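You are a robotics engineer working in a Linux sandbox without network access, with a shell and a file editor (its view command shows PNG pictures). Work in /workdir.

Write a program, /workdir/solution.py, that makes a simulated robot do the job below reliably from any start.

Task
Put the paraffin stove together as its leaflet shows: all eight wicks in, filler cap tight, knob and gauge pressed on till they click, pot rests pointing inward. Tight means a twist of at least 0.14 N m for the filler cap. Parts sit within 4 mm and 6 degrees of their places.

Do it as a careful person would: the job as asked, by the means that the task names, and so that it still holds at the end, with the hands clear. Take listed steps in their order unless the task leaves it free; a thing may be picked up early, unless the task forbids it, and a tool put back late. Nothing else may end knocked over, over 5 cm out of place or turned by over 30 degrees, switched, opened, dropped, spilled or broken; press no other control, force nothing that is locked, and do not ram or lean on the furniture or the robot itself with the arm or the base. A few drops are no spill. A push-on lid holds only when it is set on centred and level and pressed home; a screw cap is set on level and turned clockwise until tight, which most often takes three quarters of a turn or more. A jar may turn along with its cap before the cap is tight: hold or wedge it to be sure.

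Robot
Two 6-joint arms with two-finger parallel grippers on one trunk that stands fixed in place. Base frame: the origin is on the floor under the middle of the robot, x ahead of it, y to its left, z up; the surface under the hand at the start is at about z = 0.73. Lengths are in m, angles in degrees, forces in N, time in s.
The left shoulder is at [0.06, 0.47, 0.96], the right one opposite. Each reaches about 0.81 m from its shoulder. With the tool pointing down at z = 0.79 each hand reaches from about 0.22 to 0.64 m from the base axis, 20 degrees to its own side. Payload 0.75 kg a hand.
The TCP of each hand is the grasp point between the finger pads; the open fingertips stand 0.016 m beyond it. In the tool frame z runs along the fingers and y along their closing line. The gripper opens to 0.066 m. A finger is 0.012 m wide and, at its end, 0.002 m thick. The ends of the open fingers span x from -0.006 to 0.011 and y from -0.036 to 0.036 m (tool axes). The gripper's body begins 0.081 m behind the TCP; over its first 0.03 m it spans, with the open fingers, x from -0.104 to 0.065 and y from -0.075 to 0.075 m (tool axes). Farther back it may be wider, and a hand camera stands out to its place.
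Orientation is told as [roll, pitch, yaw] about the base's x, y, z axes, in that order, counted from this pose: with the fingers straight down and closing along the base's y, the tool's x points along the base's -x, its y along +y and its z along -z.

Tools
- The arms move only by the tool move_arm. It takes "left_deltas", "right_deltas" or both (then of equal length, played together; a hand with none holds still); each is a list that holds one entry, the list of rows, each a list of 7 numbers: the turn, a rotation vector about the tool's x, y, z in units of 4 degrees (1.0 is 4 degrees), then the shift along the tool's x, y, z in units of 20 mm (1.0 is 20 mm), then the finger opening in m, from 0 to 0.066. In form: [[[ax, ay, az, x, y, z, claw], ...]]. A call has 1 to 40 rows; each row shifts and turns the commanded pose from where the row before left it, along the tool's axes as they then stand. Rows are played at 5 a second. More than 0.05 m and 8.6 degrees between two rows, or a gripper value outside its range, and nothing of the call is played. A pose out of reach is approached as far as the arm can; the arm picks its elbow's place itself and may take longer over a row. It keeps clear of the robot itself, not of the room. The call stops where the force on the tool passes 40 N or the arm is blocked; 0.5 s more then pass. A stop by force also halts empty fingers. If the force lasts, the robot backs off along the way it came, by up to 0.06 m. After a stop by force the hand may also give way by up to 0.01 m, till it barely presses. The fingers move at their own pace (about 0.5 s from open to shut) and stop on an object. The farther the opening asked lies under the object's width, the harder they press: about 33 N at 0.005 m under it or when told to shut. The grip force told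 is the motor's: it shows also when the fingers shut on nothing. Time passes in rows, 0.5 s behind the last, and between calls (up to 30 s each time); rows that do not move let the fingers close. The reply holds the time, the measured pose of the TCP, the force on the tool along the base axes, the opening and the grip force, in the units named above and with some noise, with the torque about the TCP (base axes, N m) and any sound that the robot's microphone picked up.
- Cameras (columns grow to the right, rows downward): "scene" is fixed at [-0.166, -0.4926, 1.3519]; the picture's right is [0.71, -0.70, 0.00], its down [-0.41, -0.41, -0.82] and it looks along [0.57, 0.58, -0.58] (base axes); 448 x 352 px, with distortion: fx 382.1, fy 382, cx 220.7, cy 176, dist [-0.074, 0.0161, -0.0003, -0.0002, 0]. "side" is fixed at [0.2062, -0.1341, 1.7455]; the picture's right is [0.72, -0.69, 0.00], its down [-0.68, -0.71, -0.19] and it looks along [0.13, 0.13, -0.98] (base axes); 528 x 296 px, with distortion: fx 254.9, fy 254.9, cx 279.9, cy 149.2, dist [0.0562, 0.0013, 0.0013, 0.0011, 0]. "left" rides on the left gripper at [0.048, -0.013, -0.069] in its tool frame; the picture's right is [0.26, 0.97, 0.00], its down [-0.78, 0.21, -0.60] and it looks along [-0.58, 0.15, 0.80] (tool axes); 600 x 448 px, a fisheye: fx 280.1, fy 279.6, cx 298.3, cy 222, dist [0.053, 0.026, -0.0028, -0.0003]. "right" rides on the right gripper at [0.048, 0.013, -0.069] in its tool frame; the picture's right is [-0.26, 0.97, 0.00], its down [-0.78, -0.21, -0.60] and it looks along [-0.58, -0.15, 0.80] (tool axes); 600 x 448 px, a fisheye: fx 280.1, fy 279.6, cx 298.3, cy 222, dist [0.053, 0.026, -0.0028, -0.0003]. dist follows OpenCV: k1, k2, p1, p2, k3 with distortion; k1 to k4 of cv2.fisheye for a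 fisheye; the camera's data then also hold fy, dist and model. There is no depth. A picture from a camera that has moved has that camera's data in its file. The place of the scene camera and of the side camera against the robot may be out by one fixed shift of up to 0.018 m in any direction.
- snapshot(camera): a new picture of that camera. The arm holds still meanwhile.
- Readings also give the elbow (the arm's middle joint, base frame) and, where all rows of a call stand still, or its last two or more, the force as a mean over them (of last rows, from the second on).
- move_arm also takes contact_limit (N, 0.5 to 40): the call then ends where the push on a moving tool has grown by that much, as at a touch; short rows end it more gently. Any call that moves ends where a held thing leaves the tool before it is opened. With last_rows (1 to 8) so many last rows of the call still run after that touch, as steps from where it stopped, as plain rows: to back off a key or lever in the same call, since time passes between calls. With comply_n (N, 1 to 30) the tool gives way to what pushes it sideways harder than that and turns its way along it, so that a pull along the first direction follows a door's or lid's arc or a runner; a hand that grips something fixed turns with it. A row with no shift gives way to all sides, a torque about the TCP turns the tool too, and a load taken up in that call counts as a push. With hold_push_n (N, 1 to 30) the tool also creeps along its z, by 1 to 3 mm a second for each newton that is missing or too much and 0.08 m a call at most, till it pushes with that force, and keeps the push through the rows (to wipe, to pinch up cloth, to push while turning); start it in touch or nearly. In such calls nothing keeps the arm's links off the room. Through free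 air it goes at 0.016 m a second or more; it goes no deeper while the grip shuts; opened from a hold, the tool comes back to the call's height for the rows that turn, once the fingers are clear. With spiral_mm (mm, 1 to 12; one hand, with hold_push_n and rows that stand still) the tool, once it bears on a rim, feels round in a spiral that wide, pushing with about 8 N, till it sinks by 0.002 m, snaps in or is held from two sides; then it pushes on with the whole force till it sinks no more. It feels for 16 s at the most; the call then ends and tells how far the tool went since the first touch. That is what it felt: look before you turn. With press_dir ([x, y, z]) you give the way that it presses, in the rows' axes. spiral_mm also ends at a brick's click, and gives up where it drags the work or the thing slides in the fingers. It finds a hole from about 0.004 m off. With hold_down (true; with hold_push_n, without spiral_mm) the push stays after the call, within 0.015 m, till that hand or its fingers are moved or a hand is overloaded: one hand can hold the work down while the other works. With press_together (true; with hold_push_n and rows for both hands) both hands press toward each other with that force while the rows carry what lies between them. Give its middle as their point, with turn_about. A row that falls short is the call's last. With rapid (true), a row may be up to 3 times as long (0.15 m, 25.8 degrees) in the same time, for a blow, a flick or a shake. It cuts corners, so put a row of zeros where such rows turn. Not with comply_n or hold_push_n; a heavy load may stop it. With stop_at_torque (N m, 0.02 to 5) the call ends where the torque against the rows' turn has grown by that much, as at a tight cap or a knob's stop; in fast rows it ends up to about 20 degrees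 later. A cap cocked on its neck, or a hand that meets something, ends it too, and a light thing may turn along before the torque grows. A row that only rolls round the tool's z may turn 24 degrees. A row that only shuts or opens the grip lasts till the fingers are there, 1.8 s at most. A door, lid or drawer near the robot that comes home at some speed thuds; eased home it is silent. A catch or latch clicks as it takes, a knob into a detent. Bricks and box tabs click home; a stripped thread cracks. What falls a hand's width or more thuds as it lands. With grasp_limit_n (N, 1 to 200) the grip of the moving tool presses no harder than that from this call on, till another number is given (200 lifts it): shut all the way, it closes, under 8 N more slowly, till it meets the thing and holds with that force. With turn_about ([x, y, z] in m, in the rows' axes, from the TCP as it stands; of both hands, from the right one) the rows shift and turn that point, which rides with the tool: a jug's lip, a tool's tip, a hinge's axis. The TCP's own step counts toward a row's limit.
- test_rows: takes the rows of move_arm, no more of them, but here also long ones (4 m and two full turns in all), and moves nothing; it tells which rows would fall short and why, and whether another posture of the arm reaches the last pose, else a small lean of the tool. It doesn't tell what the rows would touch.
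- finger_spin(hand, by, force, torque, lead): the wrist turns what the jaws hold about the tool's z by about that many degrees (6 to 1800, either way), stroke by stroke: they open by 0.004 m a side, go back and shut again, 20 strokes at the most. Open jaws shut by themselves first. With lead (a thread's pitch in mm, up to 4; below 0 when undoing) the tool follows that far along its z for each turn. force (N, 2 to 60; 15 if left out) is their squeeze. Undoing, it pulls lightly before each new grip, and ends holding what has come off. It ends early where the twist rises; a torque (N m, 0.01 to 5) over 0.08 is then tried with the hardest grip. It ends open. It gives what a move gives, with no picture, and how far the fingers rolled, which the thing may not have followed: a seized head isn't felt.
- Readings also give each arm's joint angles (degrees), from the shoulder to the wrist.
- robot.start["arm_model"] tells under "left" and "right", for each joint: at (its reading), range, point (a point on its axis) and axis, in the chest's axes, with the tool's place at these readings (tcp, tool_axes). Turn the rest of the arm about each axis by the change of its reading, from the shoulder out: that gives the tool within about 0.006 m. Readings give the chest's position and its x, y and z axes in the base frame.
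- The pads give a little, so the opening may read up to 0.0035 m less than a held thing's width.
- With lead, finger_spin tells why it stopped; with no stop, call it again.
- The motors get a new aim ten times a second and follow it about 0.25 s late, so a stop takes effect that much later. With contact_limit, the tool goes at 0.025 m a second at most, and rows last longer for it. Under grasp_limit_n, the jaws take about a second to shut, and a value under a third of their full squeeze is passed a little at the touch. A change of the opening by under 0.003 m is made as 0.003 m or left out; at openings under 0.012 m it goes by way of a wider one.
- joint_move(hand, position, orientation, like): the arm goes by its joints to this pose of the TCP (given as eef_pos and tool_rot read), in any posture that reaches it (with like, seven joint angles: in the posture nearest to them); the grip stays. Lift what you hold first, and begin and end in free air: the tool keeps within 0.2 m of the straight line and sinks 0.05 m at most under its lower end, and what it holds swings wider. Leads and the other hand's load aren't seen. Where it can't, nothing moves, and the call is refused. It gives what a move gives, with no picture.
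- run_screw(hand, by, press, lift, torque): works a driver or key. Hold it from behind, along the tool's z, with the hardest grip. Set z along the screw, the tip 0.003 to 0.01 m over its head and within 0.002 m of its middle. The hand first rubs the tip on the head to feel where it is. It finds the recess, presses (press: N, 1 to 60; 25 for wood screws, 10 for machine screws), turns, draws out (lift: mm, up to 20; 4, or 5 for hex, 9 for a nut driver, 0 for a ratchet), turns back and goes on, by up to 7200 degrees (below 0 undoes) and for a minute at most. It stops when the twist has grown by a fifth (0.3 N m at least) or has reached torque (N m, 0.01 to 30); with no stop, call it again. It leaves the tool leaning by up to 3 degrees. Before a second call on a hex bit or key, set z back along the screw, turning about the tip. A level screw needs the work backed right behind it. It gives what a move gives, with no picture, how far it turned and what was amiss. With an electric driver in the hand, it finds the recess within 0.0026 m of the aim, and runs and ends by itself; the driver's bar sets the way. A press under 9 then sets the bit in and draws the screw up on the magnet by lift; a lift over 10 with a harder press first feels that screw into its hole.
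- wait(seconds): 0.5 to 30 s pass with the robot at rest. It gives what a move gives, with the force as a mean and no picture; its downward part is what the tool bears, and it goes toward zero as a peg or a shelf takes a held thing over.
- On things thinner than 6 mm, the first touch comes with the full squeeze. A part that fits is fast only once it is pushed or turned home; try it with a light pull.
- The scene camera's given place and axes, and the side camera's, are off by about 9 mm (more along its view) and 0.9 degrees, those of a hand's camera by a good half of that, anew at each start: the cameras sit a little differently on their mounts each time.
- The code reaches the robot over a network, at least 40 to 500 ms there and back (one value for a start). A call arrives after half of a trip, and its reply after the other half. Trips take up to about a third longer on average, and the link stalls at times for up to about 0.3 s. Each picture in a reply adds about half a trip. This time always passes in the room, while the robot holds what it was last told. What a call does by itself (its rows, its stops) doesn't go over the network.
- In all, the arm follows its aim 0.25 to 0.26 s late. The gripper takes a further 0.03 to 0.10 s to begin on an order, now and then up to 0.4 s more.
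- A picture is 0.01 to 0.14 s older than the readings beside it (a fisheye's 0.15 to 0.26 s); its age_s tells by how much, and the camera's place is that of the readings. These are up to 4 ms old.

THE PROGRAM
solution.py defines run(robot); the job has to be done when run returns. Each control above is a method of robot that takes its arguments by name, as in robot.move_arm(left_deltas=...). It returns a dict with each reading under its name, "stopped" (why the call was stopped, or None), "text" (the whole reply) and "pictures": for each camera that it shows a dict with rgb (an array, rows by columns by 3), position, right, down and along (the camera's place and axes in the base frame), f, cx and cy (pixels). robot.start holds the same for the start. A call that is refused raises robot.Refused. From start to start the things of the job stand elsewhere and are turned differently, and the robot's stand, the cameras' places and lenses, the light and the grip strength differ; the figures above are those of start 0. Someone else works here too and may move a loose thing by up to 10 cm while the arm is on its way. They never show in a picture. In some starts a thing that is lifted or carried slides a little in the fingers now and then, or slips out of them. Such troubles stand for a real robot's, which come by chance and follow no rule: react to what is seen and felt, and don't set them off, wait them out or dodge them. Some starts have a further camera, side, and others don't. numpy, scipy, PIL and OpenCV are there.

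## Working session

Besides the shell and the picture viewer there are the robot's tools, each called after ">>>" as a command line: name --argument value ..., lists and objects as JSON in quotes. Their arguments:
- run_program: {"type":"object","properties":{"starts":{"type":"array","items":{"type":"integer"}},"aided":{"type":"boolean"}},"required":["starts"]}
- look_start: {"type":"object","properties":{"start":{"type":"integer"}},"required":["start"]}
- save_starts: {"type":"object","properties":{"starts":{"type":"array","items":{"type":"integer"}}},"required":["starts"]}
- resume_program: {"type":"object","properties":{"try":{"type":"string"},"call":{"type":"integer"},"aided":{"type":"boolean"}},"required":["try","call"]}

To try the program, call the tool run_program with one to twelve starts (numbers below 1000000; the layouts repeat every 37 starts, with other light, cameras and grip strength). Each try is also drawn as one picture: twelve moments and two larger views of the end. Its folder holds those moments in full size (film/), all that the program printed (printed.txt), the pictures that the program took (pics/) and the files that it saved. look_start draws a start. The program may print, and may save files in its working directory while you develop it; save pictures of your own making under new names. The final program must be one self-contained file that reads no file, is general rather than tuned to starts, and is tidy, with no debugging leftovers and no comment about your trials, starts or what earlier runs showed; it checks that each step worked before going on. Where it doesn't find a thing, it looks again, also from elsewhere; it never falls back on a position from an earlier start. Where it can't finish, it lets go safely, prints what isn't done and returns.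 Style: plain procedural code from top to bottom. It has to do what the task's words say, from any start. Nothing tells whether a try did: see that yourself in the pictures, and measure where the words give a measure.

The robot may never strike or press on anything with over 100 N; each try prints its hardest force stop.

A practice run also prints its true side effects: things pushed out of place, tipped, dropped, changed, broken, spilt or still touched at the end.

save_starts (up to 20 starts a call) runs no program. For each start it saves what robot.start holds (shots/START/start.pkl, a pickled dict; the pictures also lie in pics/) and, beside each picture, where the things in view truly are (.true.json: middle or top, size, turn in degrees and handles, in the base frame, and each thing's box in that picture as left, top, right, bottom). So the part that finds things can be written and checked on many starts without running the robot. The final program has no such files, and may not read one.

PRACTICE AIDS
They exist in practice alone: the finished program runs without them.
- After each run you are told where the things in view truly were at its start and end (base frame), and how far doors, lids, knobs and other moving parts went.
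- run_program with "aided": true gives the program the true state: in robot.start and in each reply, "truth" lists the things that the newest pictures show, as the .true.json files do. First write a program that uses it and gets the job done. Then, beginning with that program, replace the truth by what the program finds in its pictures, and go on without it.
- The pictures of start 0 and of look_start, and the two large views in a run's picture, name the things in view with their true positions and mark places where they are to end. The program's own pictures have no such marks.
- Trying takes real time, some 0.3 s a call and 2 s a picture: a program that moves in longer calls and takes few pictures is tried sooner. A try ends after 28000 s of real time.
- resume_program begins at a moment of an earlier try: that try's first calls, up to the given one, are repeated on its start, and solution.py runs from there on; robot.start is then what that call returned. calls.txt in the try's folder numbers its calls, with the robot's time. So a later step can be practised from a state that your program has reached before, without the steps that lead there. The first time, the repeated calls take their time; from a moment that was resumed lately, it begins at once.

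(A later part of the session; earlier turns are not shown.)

```bash
cd /workdir; cat src/30_calib.py src/40_parts.py src/45_survey.py
```

```text
# ---------------------------------------------------------------- the tank
# Its frame has the origin on the table under its middle.

TUBES = [0.034 * turn("z", 22.5 + 45 * k)[:, 0] + [0, 0, 0.1] for k in range(8)]
SOCKETS = [0.084 * turn("z", 90 * k)[:, 0] + [0, 0, 0.095] for k in range(4)]
NECK = np.array([0.068, -0.068, 0.070])
KNOB_SPINDLE = np.array([-0.068, -0.068, 0.068])
GAUGE_SPINDLE = np.array([0.068, 0.068, 0.068])
DECK, PLATE, RIM = 0.056, 0.0923, 0.099


def at_height(point, height):
    return np.array([point[0], point[1], height])


def behind(points, eye, radius, bottom, top, bore=0.0):
    """Which points an upright cylinder or tube round the origin hides from the eye."""
    rays = eye - points
    first, last = (np.clip((level - points[:, 2]) / np.maximum(rays[:, 2], 1e-6), 0, 1) for level in (bottom, top))
    nearest = np.clip(-(points * rays)[:, :2].sum(axis=1) / (length(rays[:, :2]) ** 2 + 1e-12), first, last)
    radii = [length((points + share[:, None] * rays)[:, :2]) for share in (nearest, first, last)]
    return (last > first) & (radii[0] < radius) & (np.maximum(*radii[1:]) >= bore)


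def tank_outline(eye, view):
    """The edges of the tank that show from a place in its frame."""
    facing = heading(eye)
    hidden = np.degrees(np.arccos(min(1, 0.066 / length(eye[:2])))) + 6
    edges = [arc([0, 0, RIM], 0.0645, "any", 60, facing + hidden, facing + 360 - hidden),
             arc([0, 0, 0.1], 0.019, "light", 12, facing + 110, facing + 250),
             arc(at_height(KNOB_SPINDLE, DECK), 0.0173, "red", 24), arc(at_height(GAUGE_SPINDLE, DECK), 0.0173, "light", 24)]
    edges += [arc(at_height(tube, 0.098), 0.0044, "dark", 12) for tube in TUBES] + [arc(NECK, 0.009, "dark", 20)]
    for socket in SOCKETS:
        for k in range(4):
            out, along = turn("z", 90 * k).T[:2]
            edges.append(line(socket + 0.0056 * out - 0.004 * along, socket + 0.0056 * out + 0.004 * along, out, "dark", 4))
    outline = np.concatenate(edges)
    return outline[~behind(outline[:, :3], eye, 0.063, 0.088, RIM) | (outline[:, 2] > 0.09)]


def spot_tubes(view, middle, half):
    """How well the ring of brass tubes shows in a view within half of a place, and its rough pose."""
    xs, ys = axes_round(middle, half + 0.045)
    brass = np.multiply(*from_above(view, likeness(view.colour, "brass"), xs, ys, TABLE + 0.097))
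    found = []
    for yaw in range(0, 45, 5):
        ring = np.array(TUBES) @ turn("z", yaw).T
        match = filtered(brass, stamp(ring, 0.007)) - filtered(brass, stamp(ring @ turn("z", 22.5), 0.004))
        score, place = peaks(match, xs, ys)[0]
        found.append((score, pose(turn("z", yaw), place)))
    return max(found, key=lambda each: each[0])


def redness(view, tank):
    disc = arc(at_height(KNOB_SPINDLE, DECK), 0.012, "red", 24)[:, :3]
    return sample(likeness(view.colour, "red"), pixels_of(view, apply(tank, disc))).mean()


def sight_tank(views, middle, half):
    """Notes in each view that shows the bare tank how it stands against the camera; returns these views."""
    spotted = [(view, frame) for view in views for score, frame in [spot_tubes(view, middle, half)] if score > 0.25]
    if not spotted:
        return []

    def turned(frame, yaw):
        return frame @ pose(turn("z", 45 * round((yaw - heading(frame[:, 0])) / 45)))

    yaw = max(range(0, 360, 15), key=lambda yaw: sum(redness(view, turned(frame, yaw)) for view, frame in spotted))
    return [view for view, frame in spotted if measure_tank(view, turned(frame, yaw), [5, 5, 5, 0.01, 0.01, 0.015])]


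def measure_tank(view, guess, spread):
    fit = fit_outline([view], tank_outline, guess, spread)
    view.sight = Record(pose=inverse(view.camera) @ fit.pose, told=fit.told)
    view.fit = fit  #dev
    return fit.share > 0.6 and fit.count > 100


# ---------------------------------------------------------------- calibration

def finger_outline(eye, view):
    edges = []
    for side in (-1, 1):
        for start, end, outward, count, least in FINGER_LINES:
            if 1000 * (view.width / 2 - side * eye[1]) > least:
                edges.append(line(*on_finger([start, end], view.width, side), np.multiply(outward, [1, side, 1]), "dark", count))
    return np.concatenate(edges)


def fit_fingers(hand, views):
    """Finds how the camera sits on the hand from the outline of the fingers; tells whether that worked."""
    arm = arms[hand]
    for view in views:
        view.camera, view.free = arm.mount, np.ones_like(view.free)
    steps = np.arange(-0.018, 0.0181, 0.002)
    start = best_of(views, finger_outline, [pose(place=shift) for shift in grid(steps, steps, steps)])
    fit = fit_outline(views, finger_outline, np.eye(4), [0.8] * 3 + [0.007] * 3, (10, 8, 6, 4, 3, 2, 1.5), start)
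    if fit.share > 0.6:
        arm.mount = inverse(fit.pose) @ arm.mount
        arm.fingers = Record(pose=inverse(arm.mount), told=fit.told)
    return fit.share > 0.6


def whitened(sight, predicted, floor):
    """The miss between a measured pose and a predicted one, in units of what the measurement can tell."""
    doubt = 4 * np.linalg.inv(sight.told) + np.diag(np.square(floor))
    return np.linalg.solve(np.linalg.cholesky(doubt), to_vector(inverse(sight.pose) @ predicted))


def adjust_arms(views):
    """Finds each arm's joint offsets, its place and its camera's mount from sights of the tank. Returns their misses."""
    mounts = {hand: inverse(arm.fingers.pose) for hand, arm in arms.items()}
    spread = [1, 0.5, 0.5, 2.5, 3, 4, 0.006, 0.006, 0.006]

    def misses(values):
        world.tank = pose(turn("z", values[0]), [*values[1:3], TABLE])
        rest = []
        for (hand, arm), part in zip(arms.items(), values[3:].reshape(2, 15)):
            arm.offset, arm.shift, arm.mount = part[:6], part[6:9], from_vector(part[9:]) @ mounts[hand]
            rest += [part[:9] / spread, whitened(arm.fingers, inverse(arm.mount), [0.15] * 3 + [0.0002] * 3)]
        sights = [whitened(view.sight, inverse(true_tool(view.hand, view.joints) @ arms[view.hand].mount) @ world.tank,
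                           [0.08] * 3 + [0.00015] * 3) for view in views]
        return np.concatenate(sights + rest)

    first = views[-1].camera @ views[-1].sight.pose
    values = np.r_[heading(first[:, 0]), first[:2, 3], np.zeros(30)]
    scale = np.r_[1, 0.005, 0.005, np.tile(np.r_[spread, [0.3] * 3, [0.001] * 3], 2)]
    for loss in ("soft_l1", "cauchy"):
        values = least_squares(misses, values, x_scale=scale, loss=loss, f_scale=2, max_nfev=25).x
    return length(misses(values)[:6 * len(views)].reshape(-1, 6))


def plate_grey(views):
    """The colour of the tank's grey plate to a camera."""
    ring = apply(world.tank, arc([0, 0, PLATE], 0.049, "any", 60)[:, :3])
    return np.median([colour for view in views for pixels in [pixels_of(view, ring)]
                      for colour in sample(view.rgb, pixels)[sample(view.free, pixels) > 0.5]], axis=0)


# ---------------------------------------------------------------- the parts
# A part's frame has the origin under its middle; a pot rest's is under its post, with x along its bar.
# Rings are the level circles that show as edges: radius, height, colour step and which side of them shows.

SHAPES = {
    "cap": Record(radius=0.0163, height=0.017, hollow=False, tint="black", side="dark",
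                  rings=[(0.0163, 0.017, "dark", "far"), (0.0163, 0, "dark", "near")]),
    "gauge": Record(radius=0.013, height=0.022, hollow=False, tint="white", side="any",
                    rings=[(0.0086, 0.022, "dark", "all"), (0.013, 0.021, "light", "far")]),
    "knob": Record(radius=0.014, height=0.021, hollow=False, tint="red", side="red",
                   rings=[(0.014, 0.021, "red", "far"), (0.014, 0, "red", "near")]),
    "wick": Record(radius=0.0037, height=0.062, hollow=False, tint="white", side="white",
                   rings=[(0.0036, 0.0616, "any", "far"), (0.0036, 0.0004, "any", "near")]),
    "inner sleeve": Record(radius=0.0255, height=0.074, hollow=True, tint="steel", side="any",
                           rings=[(0.0228, 0.073, "dark", "all"), (0.0253, 0, "dark", "near"), (0.0228, 0, "any", "far")]),
    "outer sleeve": Record(radius=0.0443, height=0.068, hollow=True, tint="soot", side="dark",
                           rings=[(0.0443, 0.0675, "dark", "far"), (0.0443, 0, "dark", "near"), (0.0418, 0, "light", "far")]),
    "heat shield": Record(radius=0.0605, height=0.088, hollow=True, tint="white", side="any",
                          rings=[(0.0605, 0.088, "light", "far"), (0.0582, 0.088, "dark", "near"), (0.0605, 0, "any", "near"),
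                                 (0.0582, 0, "any", "far")]),
    "flame spreader": Record(radius=0.029, height=0.0115, hollow=False, tint="brass", side=None,
                             rings=[(0.029, 0.0115, "brass", "all")])}
WICK_HOLES = grid([-0.018, 0.018], [-0.054, -0.018, 0.018, 0.054], [0.006])
POST = np.array([[-0.0043, -0.0043, 0], [0.0043, 0.0043, 0.14]])
BAR = np.array([[-0.005, -0.005, 0.138], [0.05, 0.005, 0.148]])
REST_HOLES = grid([0], [-0.063, -0.021, 0.021, 0.063], [0.014])


def seeing(views, point):
    return [view for view in views if apply(inverse(view.camera), point)[2] > 0
            and sample(view.free, pixels_of(view, point[None]))[0] > 0.5
            and length(view.camera[:3, 3] - point) < 1.9 * (view.camera[2, 3] - point[2])]


def colour_at(views, points):
    """The median colour of these points in the views that see them."""
    colours = [sample(view.colour, pixels)[sample(view.free, pixels) > 0.5]
               for view in views for pixels in [pixels_of(view, points)]]
    colours = np.concatenate(colours + [np.zeros((0, 3))])
    return np.median(colours, axis=0) if len(colours) else np.full(3, 9.0)


def round_outline(kind):
    """A function that gives the edges of a round part as they show from a place in its frame."""
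    shape = SHAPES[kind]

    def outline_from(eye, view):
        facing, half = heading(eye), np.degrees(np.arccos(min(1, shape.radius / length(eye[:2]))))
        spans = {"all": (0, 360), "far": (facing + half, facing + 360 - half), "near": (facing - half, facing + half)}
        edges = [arc([0, 0, height], radius, step, int((16 + 800 * radius) * np.ptp(spans[part]) / 360), *spans[part])
                 for radius, height, step, part in shape.rings]
        for out in [turn("z", facing + way * half)[:, 0] for way in (-1, 1) if shape.side and half > 20]:
            edges.append(line(shape.radius * out, shape.radius * out + [0, 0, shape.height], out, shape.side, int(250 * shape.height)))
        outline = np.concatenate(edges)
        return outline[(length(outline[:, :2]) > shape.radius - 0.001) | (outline[:, 2] > 0.001)
                       | ~behind(outline[:, :3], eye, 1, shape.height - 0.001, shape.height, shape.radius - 0.004)]

    return outline_from


def looks_like(kind, views, frame):
    shape = SHAPES[kind]
    radius, height = (shape.radius - 0.001, shape.height - 0.012) if shape.hollow else (0.82 * shape.radius, shape.height)
    score = likeness(colour_at(views, apply(frame, arc([0, 0, height], radius, "any", 16)[:, :3])), shape.tint)
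    if kind == "gauge":
        score = min(score, likeness(colour_at(views, apply(frame, [[0, 0, height]])), "orange"))
    return score


def spot_round(kind, views, middle, half):
    """The rough pose of a round part that stands on the table within half of a place, or None."""
    shape = SHAPES[kind]
    xs, ys = axes_round(middle, np.add(half, shape.radius + 0.005))
    found = []
    for match, place in peaks(ring_match(views, xs, ys, shape.radius, TABLE + shape.height), xs, ys, 6):
        colour = looks_like(kind, seeing(views, place + [0, 0, shape.height]), pose(place=place))
        if match > 0.3 and colour > 0.3:
            found.append((match * np.sqrt(colour), pose(place=place)))
    return max(found, key=lambda each: each[0])[1] if found else None


def spot_pattern(image, xs, ys, spots, gaps, radius, yaws):
    """How well and where a map is high at the spots of a pattern and low at its gaps."""
    found = []
    for yaw in yaws:
        axes = turn("z", yaw)
        match, place = peaks(filtered(image, stamp(spots @ axes.T, radius)) - filtered(image, stamp(gaps @ axes.T, radius)), xs, ys)[0]
        found.append((match, pose(axes, place)))
    return max(found, key=lambda each: each[0])


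def spot_wick_rack(views, middle, half):
    xs, ys = axes_round(middle, np.add(half, 0.07))
    white = mean_likeness(views, "white", xs, ys, TABLE + 0.066)
    gaps = np.concatenate([WICK_HOLES + shift for shift in grid([-0.012, 0.012], [-0.012, 0.012], [0])])
    return spot_pattern(white, xs, ys, WICK_HOLES, gaps, 0.004, range(-90, 90, 3))


def spot_rest_rack(views, middle, half):
    xs, ys = axes_round(middle, np.add(half, 0.09))
    black = mean_likeness(views, "black", xs, ys, TABLE + 0.16)
    bars = np.concatenate([REST_HOLES + [x, 0, 0] for x in np.arange(-0.022, 0.023, 0.004)])
    gaps = np.concatenate([bars + [0, y, 0] for y in (-0.016, 0.016)] + [REST_HOLES + [x, 0, 0] for x in (-0.037, 0.037)])
    return spot_pattern(black, xs, ys, bars, gaps, 0.005, range(0, 180, 3))


def box_outline(eye, low, high):
    """The edges of a dark box that show against what lies behind it."""
    edges, bounds = [], np.array([low, high])
    for along, a, b in ((0, 1, 2), (1, 2, 0), (2, 0, 1)):
        for i, j in ((0, 0), (0, 1), (1, 0), (1, 1)):
            if ((eye[a] - bounds[i, a]) * (i - 0.5) > 0) != ((eye[b] - bounds[j, b]) * (j - 0.5) > 0):
                ends, out = bounds.copy(), np.zeros(3)
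                ends[:, a], ends[:, b], out[[a, b]] = bounds[i, a], bounds[j, b], [i - 0.5, j - 0.5]
                edges.append(line(*ends, unit(out), "dark", 3 + int(250 * (high[along] - low[along]))))
    return np.concatenate(edges)


def through_box(points, eye, low, high):
    """Which points lie on a ray from the eye that passes through a box."""
    shares = (np.array([low, high])[:, None] - eye) / (points - eye + 1e-12)
    return shares.min(axis=0).max(axis=1) < np.minimum(shares.max(axis=0).min(axis=1), 1)


def rest_outline(sunk):
    """A function that gives the edges of a pot rest whose post is hidden up to a height."""
    def outline_from(eye, view):
        post = POST + [[0, 0, sunk], [0, 0, 0]]
        edges = [box_outline(eye, *post), box_outline(eye, *BAR)]
        outline = np.concatenate([part[~through_box(part[:, :3] + 3e-4 * part[:, 6:9], eye, *other)]
                                  for part, other in zip(edges, (BAR, post))])
        return outline[(outline[:, 2] > sunk) | (sunk == 0)]

    return outline_from


# ---------------------------------------------------------------- looking round

SURVEY = [(0.52, 0.30, 12), (0.42, 0.30, 0), (0.29, 0.28, 0), (0.29, 0.04, 0), (0.39, 0.05, 8), (0.46, 0.08, 20)]
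WORKSPACE = ([0.47, 0.0], [0.26, 0.42])


def survey_poses(hand):
    return [pose(leaning(0, lean), [x, -SIDE[hand] * y, 1.02]) for x, y, lean in SURVEY]


def viewing_pose(hand, point, distance, roll, swing, lean):
    """A reachable pose, well above the table, with a point in the free part of the picture; or None."""
    bearing = heading(point - SHOULDER[hand])
    for share, farther, more in grid([1, 0.6, 0.2], [0, 0.04, 0.09, 0.14], range(0, 60 - lean, 3)):
        axes = turn("z", bearing + share * swing) @ turn("y", -lean - more) @ turn("z", -share * swing) @ DOWN @ turn("z", roll)
        tool = pose(axes, point - axes @ ((distance + farther) * np.array([-0.2, 0, 0.98]) + arms[hand].mount[:3, 3]))
        joints = joints_for(hand, tool)
        if joints is not None and joints[2] > 32 and tool[2, 3] > 0.95 and tool[0, 3] < 0.56:
            return tool
    return None


def glance(hand, tool):
    """Takes a picture from a pose high above everything."""
    follow(hand, [joints_for(hand, tool)], grip=OPEN)
    return snap(hand)


def learn_camera(hand):
    """Finds a camera's place on its hand, and its rough colours, from the fingers against the wall."""
    arm = arms[hand]
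    for lean in (50, 60, 40):
        views = [glance(hand, pose(leaning(0, lean), [0.42, -SIDE[hand] * 0.25, 1.08]))]
        set_grip(hand, 0.04)
        views.append(snap(hand))
        arm.grey = 0.6 * np.median(views[0].rgb[views[0].free > 0], axis=0)
        if fit_fingers(hand, [refresh(view) for view in views]):
            return
    raise Trouble("the %s camera does not make out its fingers" % hand)


def calibrate():
    """Looks over the table and round the tank with each hand, and fits the arms to what was seen. Returns the views."""
    views, sights = [], []
    follow("right", [joints_for("right", home("right"))])
    for hand in HANDS:
        learn_camera(hand)
        views += [glance(hand, tool) for tool in survey_poses(hand)]
        sights += sight_tank([view for view in views if view.hand == hand], [0.52, 0.05], 0.24)
        if not sights:
            raise Trouble("the tank is not in sight")
        middle = at_height(np.median([(view.camera @ view.sight.pose)[:3, 3] for view in sights], axis=0), TABLE + 0.1)
        tools = [viewing_pose(hand, middle, 0.24, *way) for way in ((-120, 0, 6), (-50, 60, 20), (0, 0, 30), (50, -60, 20), (120, 0, 6))]
        close = [glance(hand, tool) for tool in tools if tool is not None]
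        views, sights = views + close, sights + sight_tank(close, middle, 0.08)
        follow(hand, [joints_for(hand, home(hand))])
    adjust_arms(sights)
    for hand in HANDS:
        arms[hand].grey = plate_grey([refresh(view) for view in sights if view.hand == hand])
    sights = [view for view in views if measure_tank(refresh(view), world.tank, [1, 1, 1, 0.003, 0.003, 0.003])]
    misses = adjust_arms(sights)
    LOG("calibration", misses.round(1), *[(arm.offset, arm.shift * 1000) for arm in arms.values()])  #dev
    if min(sum(view.hand == hand and miss < 5 for view, miss in zip(sights, misses)) for hand in HANDS) < 5:
        raise Trouble("the views of the tank disagree")
    return [refresh(view) for view in views]


def new_part(kind, frame, hole):
    world.parts.append(Record(kind=kind, pose=frame, hole=hole, held=False, fitted=False))


def find_parts(views):
    """Notes where each part and the two racks stand."""
    world.parts = []
    for kind in SHAPES:
        if kind != "wick":
            frame = spot_round(kind, views, *WORKSPACE)
            if frame is None:
                raise Trouble("the %s is not in sight" % kind)
            new_part(kind, frame, None)
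    (wicks, wick_rack), (rests, rest_rack) = spot_wick_rack(views, *WORKSPACE), spot_rest_rack(views, *WORKSPACE)
    if min(wicks, rests) < 0.2:
        raise Trouble("a rack is not in sight")
    ways = [rest_rack @ pose(turn("z", yaw)) @ pose(place=(-0.031, 0, 0)) for yaw in (0, 180)]
    rest_rack = max(ways, key=lambda rack: sum(
        likeness(colour_at(views, apply(rack, hole + [[0.003, 0, 0.06], [0.004, 0, 0.08]])), "soot") for hole in REST_HOLES))
    for hole in WICK_HOLES:
        frame = wick_rack @ pose(place=hole)
        new_part("wick", frame, Record(pose=frame, depth=0.02, rise=0.062, on_tank=False))
    for hole in REST_HOLES:
        frame = rest_rack @ pose(place=hole)
        new_part("pot rest", frame @ pose(turn("y", 3.3)), Record(pose=frame, depth=0.03, rise=0.032, on_tank=False))
    world.racks = [solid(wick_rack, 0, 0.026, 0, (0.036, 0.072)), solid(rest_rack, 0, 0.014, 0, (0.05, 0.082), (0.027, 0, 0)),
                   solid(rest_rack, 0, 0.044, 0, (0.009, 0.072))]
    skin = np.concatenate([apply(part.pose, corners_of(part.kind)) for part in world.parts])
    world.low, world.high = skin[:, :2].min(axis=0), skin[:, :2].max(axis=0)
    world.back = max(world.high[0] + 0.025, world.tank[0, 3] + 0.16)
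```

```bash
cd /workdir; cat src/50_motion.py src/60_plan.py src/70_carry.py
```

```text
# ---------------------------------------------------------------- keeping clear
# A solid is an upright block with rounded corners, or a ring; a hand and its load are sets of spheres.

FINGER_SECTIONS = np.array([[-81, -26, 26, 8, 30], [-48, -24, 28, 6, 26], [-25, -16, 17, 4, 20], [0, -7, 11.7, 1.5, 9],
                            [15.8, -1.6, 8.9, 0, 2.7]])
FINGER_POINTS = np.array([[x, out, z] for z in (15.8, 12, 8, 4, 0, -5, -10, -15, -20, -26, -33, -40, -48, -57, -66)
                          for section in [[np.interp(z, FINGER_SECTIONS[:, 0], column) for column in FINGER_SECTIONS.T[1:]]]
                          for x in np.linspace(*section[:2], 4) for out in section[2:]])
BODY = np.array([[0, y, -98, 26] for y in (-52, -26, 0, 26, 52)] + [[-45, 0, -112, 32], [-76, -8, -112, 30], [-76, 8, -112, 30]]
                + [[44, 0, -100, 22]] + [[0, 0, z, 42] for z in (-140, -170, -200)]) / 1000


def solid(frame, low, high, radius=0.0, half=(0, 0), middle=(0, 0, 0), wall=1.0):
    x, y, z = apply(frame, middle)
    return [x, y, np.radians(heading(frame[:, 0])), *half, radius, wall, z + low, z + high]


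def tank_solids(tank):
    return ([solid(tank, 0, DECK, 0.045, (0.057, 0.057)), solid(tank, 0, PLATE, 0.0646),
             solid(tank, 0, RIM, 0.0646, wall=0.004), solid(tank, 0, 0.1, 0.0405), solid(tank, -0.02, 0, 0.0115, middle=NECK)]
            + [solid(tank, -0.04, 0, 0, (0.0085, 0.0085), socket) for socket in SOCKETS]
            + [solid(tank, -0.02, 0, 0.004, middle=spindle) for spindle in (KNOB_SPINDLE, GAUGE_SPINDLE)])


def part_solids(kind, frame):
    if kind == "pot rest":
        return ([solid(frame, -0.023, 0.023, 0, (0.0055, 0.0045), (0, 0, z)) for z in (0.023, 0.069, 0.115)]
                + [solid(frame, -0.006, 0.006, 0, (0.0275, 0.005), (0.0225, 0, 0.143))])
    shape = SHAPES[kind]
    if kind == "flame spreader":
        return [solid(frame, 0, shape.height, shape.radius), solid(frame, 0, 0.026, 0.0065)]
    return [solid(frame, 0, shape.height, shape.radius, wall=0.0025 if shape.hollow else 1.0)]


def solids(*left_out, tank=None):
    """All that is known to stand on the table, but for these parts."""
    rows = [solid(pose(place=(world.back + 0.5, 0, TABLE)), 0, 0.3, 0, (0.5, 2))] + world.racks
    rows += tank_solids(world.tank if tank is None else tank)
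    for part in world.parts:
        if not part.held and not any(part is other for other in left_out):
            rows += part_solids(part.kind, part.pose)
    return np.array(rows)


def gaps(spheres, rows):
    """How far each sphere is from each solid."""
    x, y, yaw, half_x, half_y, radius, wall, low, high = np.asarray(rows).T
    local = (spheres[..., :1] - x + 1j * (spheres[..., 1:2] - y)) * np.exp(-1j * yaw)
    across, along = np.abs(local.real) - half_x, np.abs(local.imag) - half_y
    flat = np.hypot(np.maximum(across, 0), np.maximum(along, 0)) + np.minimum(np.maximum(across, along), 0) - radius
    flat, up = np.maximum(flat, -flat - wall), np.maximum(low - spheres[..., 2:3], spheres[..., 2:3] - high)
    return np.hypot(np.maximum(flat, 0), np.maximum(up, 0)) + np.minimum(np.maximum(flat, up), 0) - spheres[..., 3:]


def with_radius(points, radius=0.0):
    return np.c_[points, np.full(len(points), radius)]


def corners_of(kind):
    """Points on a part's skin, in its own frame."""
    if kind == "pot rest":
        return np.concatenate([grid([-0.005, 0.005], [-0.005, 0.005], np.linspace(0, 0.148, 12)),
                               grid(np.linspace(0.01, 0.05, 4), [-0.005, 0.005], [0.138, 0.148])])
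    shape = SHAPES[kind]
    return np.concatenate([arc([0, 0, z], shape.radius, "any", int(6 + 400 * shape.radius))[:, :3]
                           for z in np.linspace(0, shape.height, 2 + int(shape.height / 0.025))])


def hand_spheres(hand, tool, opening, elbow=None):
    fingers = np.concatenate([on_finger(FINGER_POINTS, opening, side) for side in (-1, 1)])
    spheres = np.concatenate([with_radius(fingers), BODY, [[0.05, 0.013 * SIDE[hand], -0.078, 0.024]]])
    spheres[:, :3] = apply(tool, spheres[:, :3])
    if elbow is not None:
        spheres = np.concatenate([spheres, with_radius(np.linspace(spheres[-2, :3], elbow, 7), 0.042)])
    return spheres


def clearance(hand, joints, opening, rows, loaded=False):
    """The least gap between an arm at these joint angles, with or without its load, and the solids or the table."""
    arm = arms[hand]
    tool, points, _ = linkage(hand, joints + arm.offset)
    tool = shifted(tool, *arm.shift)
    spheres = hand_spheres(hand, tool, opening, points[2])
    if loaded and arm.load:
        spheres = np.concatenate([spheres, with_radius(apply(tool @ arm.held, corners_of(arm.load.kind)))])
    lowest = (spheres[:, 2] - spheres[:, 3]).min()
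    rows = rows[rows[:, 8] > lowest - 0.04]
    return min(gaps(spheres, rows).min(initial=0.04), lowest - TABLE)


# ---------------------------------------------------------------- moving

def between(start, end, share):
    change = Rotation.from_matrix(start[:3, :3].T @ end[:3, :3]).as_rotvec()
    return pose(start[:3, :3] @ Rotation.from_rotvec(change * share).as_matrix(), start[:3, 3] + share * (end[:3, 3] - start[:3, 3]))


def backed(tool, distance):
    return tool @ pose(place=(0, 0, -distance))


def straight_path(hand, corners):
    """Joint angles along straight lines from where the tool is through these poses."""
    path, start = [], tool_now(hand)
    for end in corners:
        count = 1 + int(length(end[:3, 3] - start[:3, 3]) / 0.02)
        path += [joints_for(hand, between(start, end, k / count)) for k in range(1, count + 1)]
        start = end
    if any(joints is None for joints in path):
        raise Trouble("the %s arm does not reach along its way" % hand)
    return path


def slide(hand, *corners, step=0.012, **options):
    return follow(hand, straight_path(hand, corners), step, **options)


def detour(hand, joints, rise, back):
    """Joint angles with the tool higher and nearer to the robot, drawn in toward the shoulder as far as need be."""
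    tool = shifted(true_tool(hand, joints), x=-back, z=rise)
    inward = unit((SHOULDER[hand] - backed(tool, 0.2)[:3, 3]) * [1, 1, 0])
    for distance in np.arange(0, 0.2, 0.015):
        found = joints_for(hand, shifted(tool, *inward * distance))
        if found is not None and found[2] > min(joints[2], 30) - 2 and abs(found[5] - joints[5]) < 90:
            return found
    return joints


def route(hand, goal, opening):
    """The way to these joint angles with the least detour that keeps clear of everything."""
    start, rows = arms[hand].joints, solids()
    at_ends = [clearance(hand, joints, opening, rows, True) for joints in (start, goal)]
    ends = np.array([true_tool(hand, joints)[:3, 3] for joints in (start, goal)])
    best = (-1.0, None)
    for level, back in sorted(grid([0, 0.03, 0.06, 0.1, 0.15, 0.2], [0, 0.07, 0.14, 0.22]).tolist(), key=sum):
        heights = np.minimum(ends[:, 2].max() - ends[:, 2], 0.08) * (level > 0) + np.minimum(level, 1.12 - ends[:, 2])
        corners = [detour(hand, joints, max(rise, 0), min(back, max(end[0] - 0.2, 0)))
                   for joints, rise, end in zip((start, goal), heights, ends)] + [goal]
        spare = 1.0
        for joints in in_rows(hand, start, corners, 0.015):
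            away = length(true_tool(hand, joints)[:3, 3] - ends)
            wanted = min(0.025, *(np.minimum(at_ends, 0.01) - 0.002 + 0.2 * away))
            spare = min(spare, clearance(hand, joints, opening, rows, True) - wanted)
            if spare < best[0]:
                break
        if spare >= 0:
            return corners
        best = max(best, (spare, corners), key=lambda each: each[0])
    if best[0] < -0.012:
        raise Trouble("there is no clear way for the %s arm" % hand)
    return best[1]


def home(hand):
    return pose(DOWN, [0.24, -SIDE[hand] * 0.40, 1.08])


def go_home(hand):
    if length(tool_now(hand)[:3, 3] - home(hand)[:3, 3]) > 0.05:
        follow(hand, route(hand, joints_for(hand, home(hand)), arms[hand].width))


def travel(hand, tool, grip=None, last=0.0):
    """Takes the other arm out of the way and moves the tool to a pose; the last stretch is straight down."""
    go_home(HANDS[hand == "left"])
    goal, above = joints_for(hand, tool), joints_for(hand, shifted(tool, z=last))
    if goal is None:
        raise Trouble("the %s arm does not reach its goal" % hand)
    opening = max(arms[hand].width, grip or 0)
    follow(hand, route(hand, goal if above is None else above, opening) + [goal], 0.03 if arms[hand].load else 0.035, grip)


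def settle(hand, tool, points, tolerance, tries=6):
    """Moves straight to a pose until these points of the tool's frame are right, seen from above."""
    for attempt in range(tries):
        misses = apply(tool_now(hand), points) - apply(tool, points)
        LOG("   settle", attempt, misses[0] * 1000)  #dev
        if length(misses * [1, 1, 0.5]).max() < tolerance * (1 + 0.15 * attempt):
            return
        slide(hand, tool, step=0.008)


def press(hand, forces, **options):
    """Leans on what the fingers touch with these downward forces in turn, by winding up each joint as its load asks."""
    arm = arms[hand]
    tool, points, axes = linkage(hand, arm.joints + arm.offset)
    per_newton = (axes * np.cross(apply(tool, PINCH) - points, [0, 0, -1])).sum(axis=1) / STIFFNESS
    slack = joint_lags(hand, arm.joints).mean(axis=0)
    aims = [arm.joints + slack + force * per_newton for force in forces]
    return send(hand, in_rows(hand, arm.aim, aims, 0.005), **options)


# ---------------------------------------------------------------- choosing how to hold a part
# A station is a place where a part can stand: its pose there, how deep it sits in its hole, and how high it must rise.

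PINCH = np.array([0.0036, 0, 0.012])
GRASPS = {"cap": (0.009, 0.0326), "gauge": (0.011, 0.026), "knob": (0.011, 0.028), "wick": (0.0545, 0.008),
          "inner sleeve": (0.058, 0.051), "outer sleeve": (0.061, 0.0025), "heat shield": (0.076, 0.0025),
          "flame spreader": (0.0195, 0.013)}


def hold_at(point, bearing, lean, width, cost=0.0):
    """A way to hold something: the tool's pose in that thing's frame."""
    axes = leaning(bearing, lean)
    return Record(tool=pose(axes, point - axes @ PINCH), point=np.array(point), width=width,
                  opening=min(width + (0.012 if width > 0.005 else 0.009), OPEN), cost=cost + (abs(lean) / 25) ** 1.5 - min(lean, 0) / 20)


def holds(kind):
    if kind == "pot rest":
        return ([hold_at([0.002, 0, 0.134], bearing, lean, 0.01) for bearing in (0, 180) for lean in range(-30, 61, 10)]
                + [hold_at([0, 0, 0.113], bearing, lean, 0.009) for bearing in (90, -90) for lean in (45, 52, 60, 68)])
    height, width = GRASPS[kind]
    walls = [side * (SHAPES[kind].radius - width / 2) for side in (-1, 1)] if width < 0.005 else [0]
    return [hold_at([0, wall, height], 0, lean, width) for wall in walls for lean in range(-20, 51, 10)]


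def strain(joints, margin=True):
    """What it costs to work with the arm stretched or a joint near its stop; infinite where it can't."""
    if joints is None or joints[2] < (31 if margin else 17):
        return np.inf
    near_stop = np.maximum(10 - np.minimum(joints - JOINT_LOW, JOINT_HIGH - joints), 0).sum()
    return (max(55 - joints[2], 0) / 15) ** 2 + near_stop / 8 + (joints[5] / 130) ** 4 + (max(35 - joints[4], 0) / 10) ** 2


def best_stance(hand, kind, hold, station, rows, margin=True):
    """The cheapest turn of a part at a station for a hold: its cost and the part's pose."""
    options = []
    for spin in [0] if kind == "pot rest" else range(0, 360, 15):
        frame = station.pose @ pose(turn("z", spin))
        tool = frame @ hold.tool
        joints = joints_for(hand, tool)
        if strain(joints, margin) < np.inf:
            path = [joints] + [joints_for(hand, other) for other in
                               (backed(tool, 0.018), backed(tool, 0.045), shifted(tool, z=station.rise + 0.015))]
            strains = [strain(joints, margin) for joints in path]
            if max(strains) < np.inf and np.ptp([joints[5] for joints in path]) < 90:
                options.append((max(strains[0], 0.7 * max(strains)), frame, path))
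    best = (np.inf, None)
    rows = rows[length(rows[:, :2] - station.pose[:2, 3]) < 0.3 + rows[:, 3]]
    own = np.concatenate([rows, part_solids(kind, station.pose)])
    for cost, frame, path in sorted(options, key=lambda each: each[0]):
        if cost >= best[0] - 0.1:
            break
        for joints, others in zip(path, (own, own, own, rows)):
            gap = clearance(hand, joints, hold.opening, others)
            cost += np.inf if gap < (0.0015 if margin else -0.003) else 0.3 * max(0.004 - gap, 0) / 0.001
            if cost >= best[0]:
                break
        else:
            best = cost, frame
    return best


def plan_hop(part, start, end, hands=HANDS):
    """The cheapest hand and hold to take a part from one station to another."""
    rows, best = solids(part), Record(cost=np.inf)
    for hold in sorted(holds(part.kind), key=lambda hold: hold.cost):
        for hand in hands:
            if hold.cost < best.cost:
                first, frame = best_stance(hand, part.kind, hold, start, rows)
                if hold.cost + first < best.cost:
                    cost = hold.cost + first + best_stance(hand, part.kind, hold, end, rows)[0]
                    if cost < best.cost:
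                        best = Record(cost=cost, hand=hand, hold=hold, start=start, end=end)
    return best


# ---------------------------------------------------------------- measuring parts and the tank

def hides(part, view, points):
    """Which points a part hides from a view, with a little to spare."""
    back = inverse(view.tool @ arms[view.hand].held if part.held else part.pose)
    points, eye = apply(back, points), apply(back, view.camera[:3, 3])
    if part.kind == "pot rest":
        return through_box(points, eye, *POST + [[-0.002], [0.002]]) | through_box(points, eye, *BAR + [[-0.002], [0.002]])
    shape = SHAPES[part.kind]
    return behind(points, eye, shape.radius + 0.001, -0.002, shape.height + 0.001, (shape.radius - 0.004) * shape.hollow)


def in_sight(outline_from, frame, *own):
    """The outline of a thing at about this pose without what other parts and the burner hide."""
    def visible_from(eye, view):
        outline = outline_from(eye, view)
        points = apply(frame, outline[:, :3])
        hidden = behind(apply(inverse(world.tank), points), apply(inverse(world.tank), view.camera[:3, 3]), 0.063, 0.085, 0.09)
        for part in world.parts:
            if not any(part is other for other in own) and (not part.held or arms[view.hand].load is part):
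                hidden |= hides(part, view, points)
        return outline[~hidden]

    return visible_from


def outline_for(part, frame, sunk=0.0):
    def outline_from(eye, view):
        outline = (rest_outline(sunk) if part.kind == "pot rest" else round_outline(part.kind))(eye, view)
        return outline[outline[:, 2] >= sunk - 1e-6]

    return in_sight(outline_from, frame, part)


def stove_outline(eye, view):
    """The edges of the tank and of the larger parts that are on it, in the tank's frame."""
    edges = [in_sight(tank_outline, world.tank)(eye, view)]
    for part in world.parts:
        if part.fitted and part.kind not in ("wick", "pot rest"):
            place = apply(inverse(world.tank), part.pose[:3, 3])
            outline = outline_for(part, world.tank @ pose(place=place), 0.01 * SHAPES[part.kind].hollow)(eye - place, view)
            edges.append(outline + np.pad(place, (0, 9)))
    return np.concatenate(edges)


def upright(frame):
    return pose(turn("z", heading(frame[:, 0])), at_height(frame[:, 3], TABLE))


def move_tank(frame):
    """Notes a new pose of the tank, and with it of all that sits on it."""
    change = frame @ inverse(world.tank)
    for part in world.parts:
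        if part.hole and part.hole.on_tank and not part.held:
            part.pose = change @ part.pose
    for seat in world.seats:
        seat.pose = change @ seat.pose
    world.tank = frame


def check_tank(view, spread=(0.01, 0.01, 1.5, 0.003, 0.003, 0.0003)):
    """Refines the tank's pose from a view; tells whether it was seen about where it should be."""
    fit = fit_outline([view], stove_outline, world.tank, spread)
    LOG("   tank %.2f/%d" % (fit.share, fit.count), to_vector(inverse(world.tank) @ fit.pose)[2:] * [1, 1e3, 1e3, 1e3])  #dev
    SHOW(view, fit.pose, stove_outline, "tank")  #dev
    if fit.share < 0.5 or fit.count < 25:
        return False
    move_tank(upright(fit.pose))
    return True


def check_part(part, view):
    """Refines a standing part's pose from a view; tells whether it was seen about where it should be."""
    sunk = part.hole.depth + 0.003 if part.hole else 0.0
    tilt = 1.5 if part.kind in ("wick", "pot rest") else 0.01
    spread = [tilt, tilt, 3 if part.kind == "pot rest" else 0.01, 0.003, 0.003, 0.0004]
    outline_from = outline_for(part, part.pose, sunk)
    steps = np.arange(-0.008, 0.0081, 0.001)
    start = best_of([view], outline_from, [shifted(part.pose, x, y) for x, y in grid(steps, steps)])
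    fit = fit_outline([view], outline_from, part.pose, spread, (4, 3, 2, 2), start, (0, 0, sunk), 0.5)
    LOG("   %s %.2f/%d" % (part.kind, fit.share, fit.count), to_vector(inverse(part.pose) @ fit.pose) * [1, 1, 1, 1e3, 1e3, 1e3])  #dev
    SHOW(view, fit.pose, outline_from, "part")  #dev
    if fit.share < 0.25 or fit.count < 6:
        return False
    part.pose = fit.pose
    return True


def check_load(hand, view):
    """Refines how the load sits in the fingers from a view."""
    arm = arms[hand]
    part, guess = arm.load, view.tool @ arm.held
    spread = [3, 3, 2, 0.001, 0.001, 0.001]
    fit = fit_outline([view], outline_for(part, guess), guess, spread, (8, 6, 4, 3, 2, 2), pivot=apply(inverse(arm.held), PINCH), bloom=0.5)
    LOG("   load %.2f/%d" % (fit.share, fit.count), to_vector(inverse(guess) @ fit.pose) * [1, 1, 1, 1e3, 1e3, 1e3])  #dev
    SHOW(view, fit.pose, outline_for(part, guess), "load")  #dev
    if fit.share < 0.25 or fit.count < 6:
        return False
    arm.held = inverse(view.tool) @ fit.pose
    return True


# ---------------------------------------------------------------- picking up and setting down

def station_of(part):
    return Record(pose=part.pose, depth=part.hole.depth, rise=part.hole.rise) if part.hole else Record(pose=part.pose, depth=0, rise=0.01)


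def spun_like(kind, frame, other):
    """A round part's pose turned about its own axis to face like another pose."""
    return frame if kind == "pot rest" else frame @ pose(turn("z", heading((inverse(frame) @ other)[:, 0])))


def close_in(hand, tool, last):
    """Brings the open fingers to a pose; they are lined up before the last stretch."""
    slide(hand, backed(tool, last + 0.015), backed(tool, last), step=0.008)
    settle(hand, backed(tool, last), [PINCH], 0.002)
    slide(hand, tool, step=0.008, free=False)


def pick(part, hand, hold):
    arm = arms[hand]
    stance = best_stance(hand, part.kind, hold, station_of(part), solids(part), False)[1]
    travel(hand, backed(stance @ hold.tool, 0.045), hold.opening)
    if not check_part(part, snap(hand)):
        raise Trouble("the %s is not where it was" % part.kind)
    part.pose = spun_like(part.kind, part.pose, stance)
    tool = part.pose @ hold.tool
    close_in(hand, tool, 0.02)
    LOG("   at grasp", to_vector(inverse(tool) @ tool_now(hand)) * [1, 1, 1, 1e3, 1e3, 1e3])  #dev
    held = inverse(tool_now(hand)) @ part.pose
    reply = set_grip(hand, 0)
    LOG("   width %.4f force %.1f" % (arm.width, reply[hand + "_grip_force"]))  #dev
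    part.held, arm.load = True, part
    arm.held = shifted(held, y=-apply(held, hold.point)[1])
    slide(hand, shifted(tool_now(hand), z=station_of(part).rise + 0.015), step=0.01)
    LOG("   lifted, width %.4f" % arm.width)  #dev


def lower(hand, tool, step=0.004):
    """Moves slowly down to a pose and tells by how much the tool stays above it."""
    reply = slide(hand, tool, step=step, free=False)
    LOG("   lowered", (tool_now(hand) - tool)[:3, 3] * 1000, arms[hand].force, "w %.4f" % arms[hand].width, SOUND(reply))  #dev
    return tool_now(hand)[2, 3] - tool[2, 3]


def offer(hand, hold, station):
    """Brings the load right over a station's mouth; returns the tool's pose for the load at its seat."""
    arm = arms[hand]
    part = arm.load
    hold = Record(**{**vars(hold), "tool": inverse(arm.held)})
    stance = best_stance(hand, part.kind, hold, station, solids(), False)[1]
    if stance is None:
        raise Trouble("the %s can't be set down as it is held" % part.kind)
    tool = stance @ hold.tool
    travel(hand, shifted(tool, z=station.rise + 0.015), last=0.015)
    if station.rise > station.depth + 0.02:
        slide(hand, shifted(tool, z=station.rise + 0.005))
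    view = snap(hand)
    check_load(hand, view)
    if station.on_tank:
        check_tank(view)
    tool = spun_like(part.kind, station.pose, stance) @ inverse(arm.held)
    slide(hand, shifted(tool, z=station.rise + 0.01), shifted(tool, z=station.depth + 0.004), step=0.006)
    settle(hand, shifted(tool, z=station.depth + 0.004), [arm.held[:3, 3]], 0.0007 if station.depth else 0.003)
    return tool


def let_go(hand, hold, station):
    arm = arms[hand]
    part = arm.load
    set_grip(hand, hold.opening)
    part.pose = spun_like(part.kind, station.pose, tool_now(hand) @ arm.held)
    part.hole, part.held, arm.load = station if station.depth else None, False, None
    slide(hand, backed(tool_now(hand), 0.045), step=0.01)


def put(hand, hold, station):
    part = arms[hand].load
    tool = offer(hand, hold, station)
    if station.depth > 0.012:
        lower(hand, shifted(tool, z=station.depth - 0.007))
    lower(hand, shifted(tool, z=-0.002))
    let_go(hand, hold, station)
    check_part(part, snap(hand))


def carry(part, station):
    hop = plan_hop(part, station_of(part), station)
    if hop.cost == np.inf:
        raise Trouble("no hand can take the %s to its place" % part.kind)
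    LOG("carry", part.kind, hop.hand, "cost %.1f" % hop.cost, hop.hold.point, "lean %.0f" % np.degrees(np.arcsin(hop.hold.tool[0, 2])))  #dev
    pick(part, hop.hand, hop.hold)
    put(hop.hand, hop.hold, station)
```

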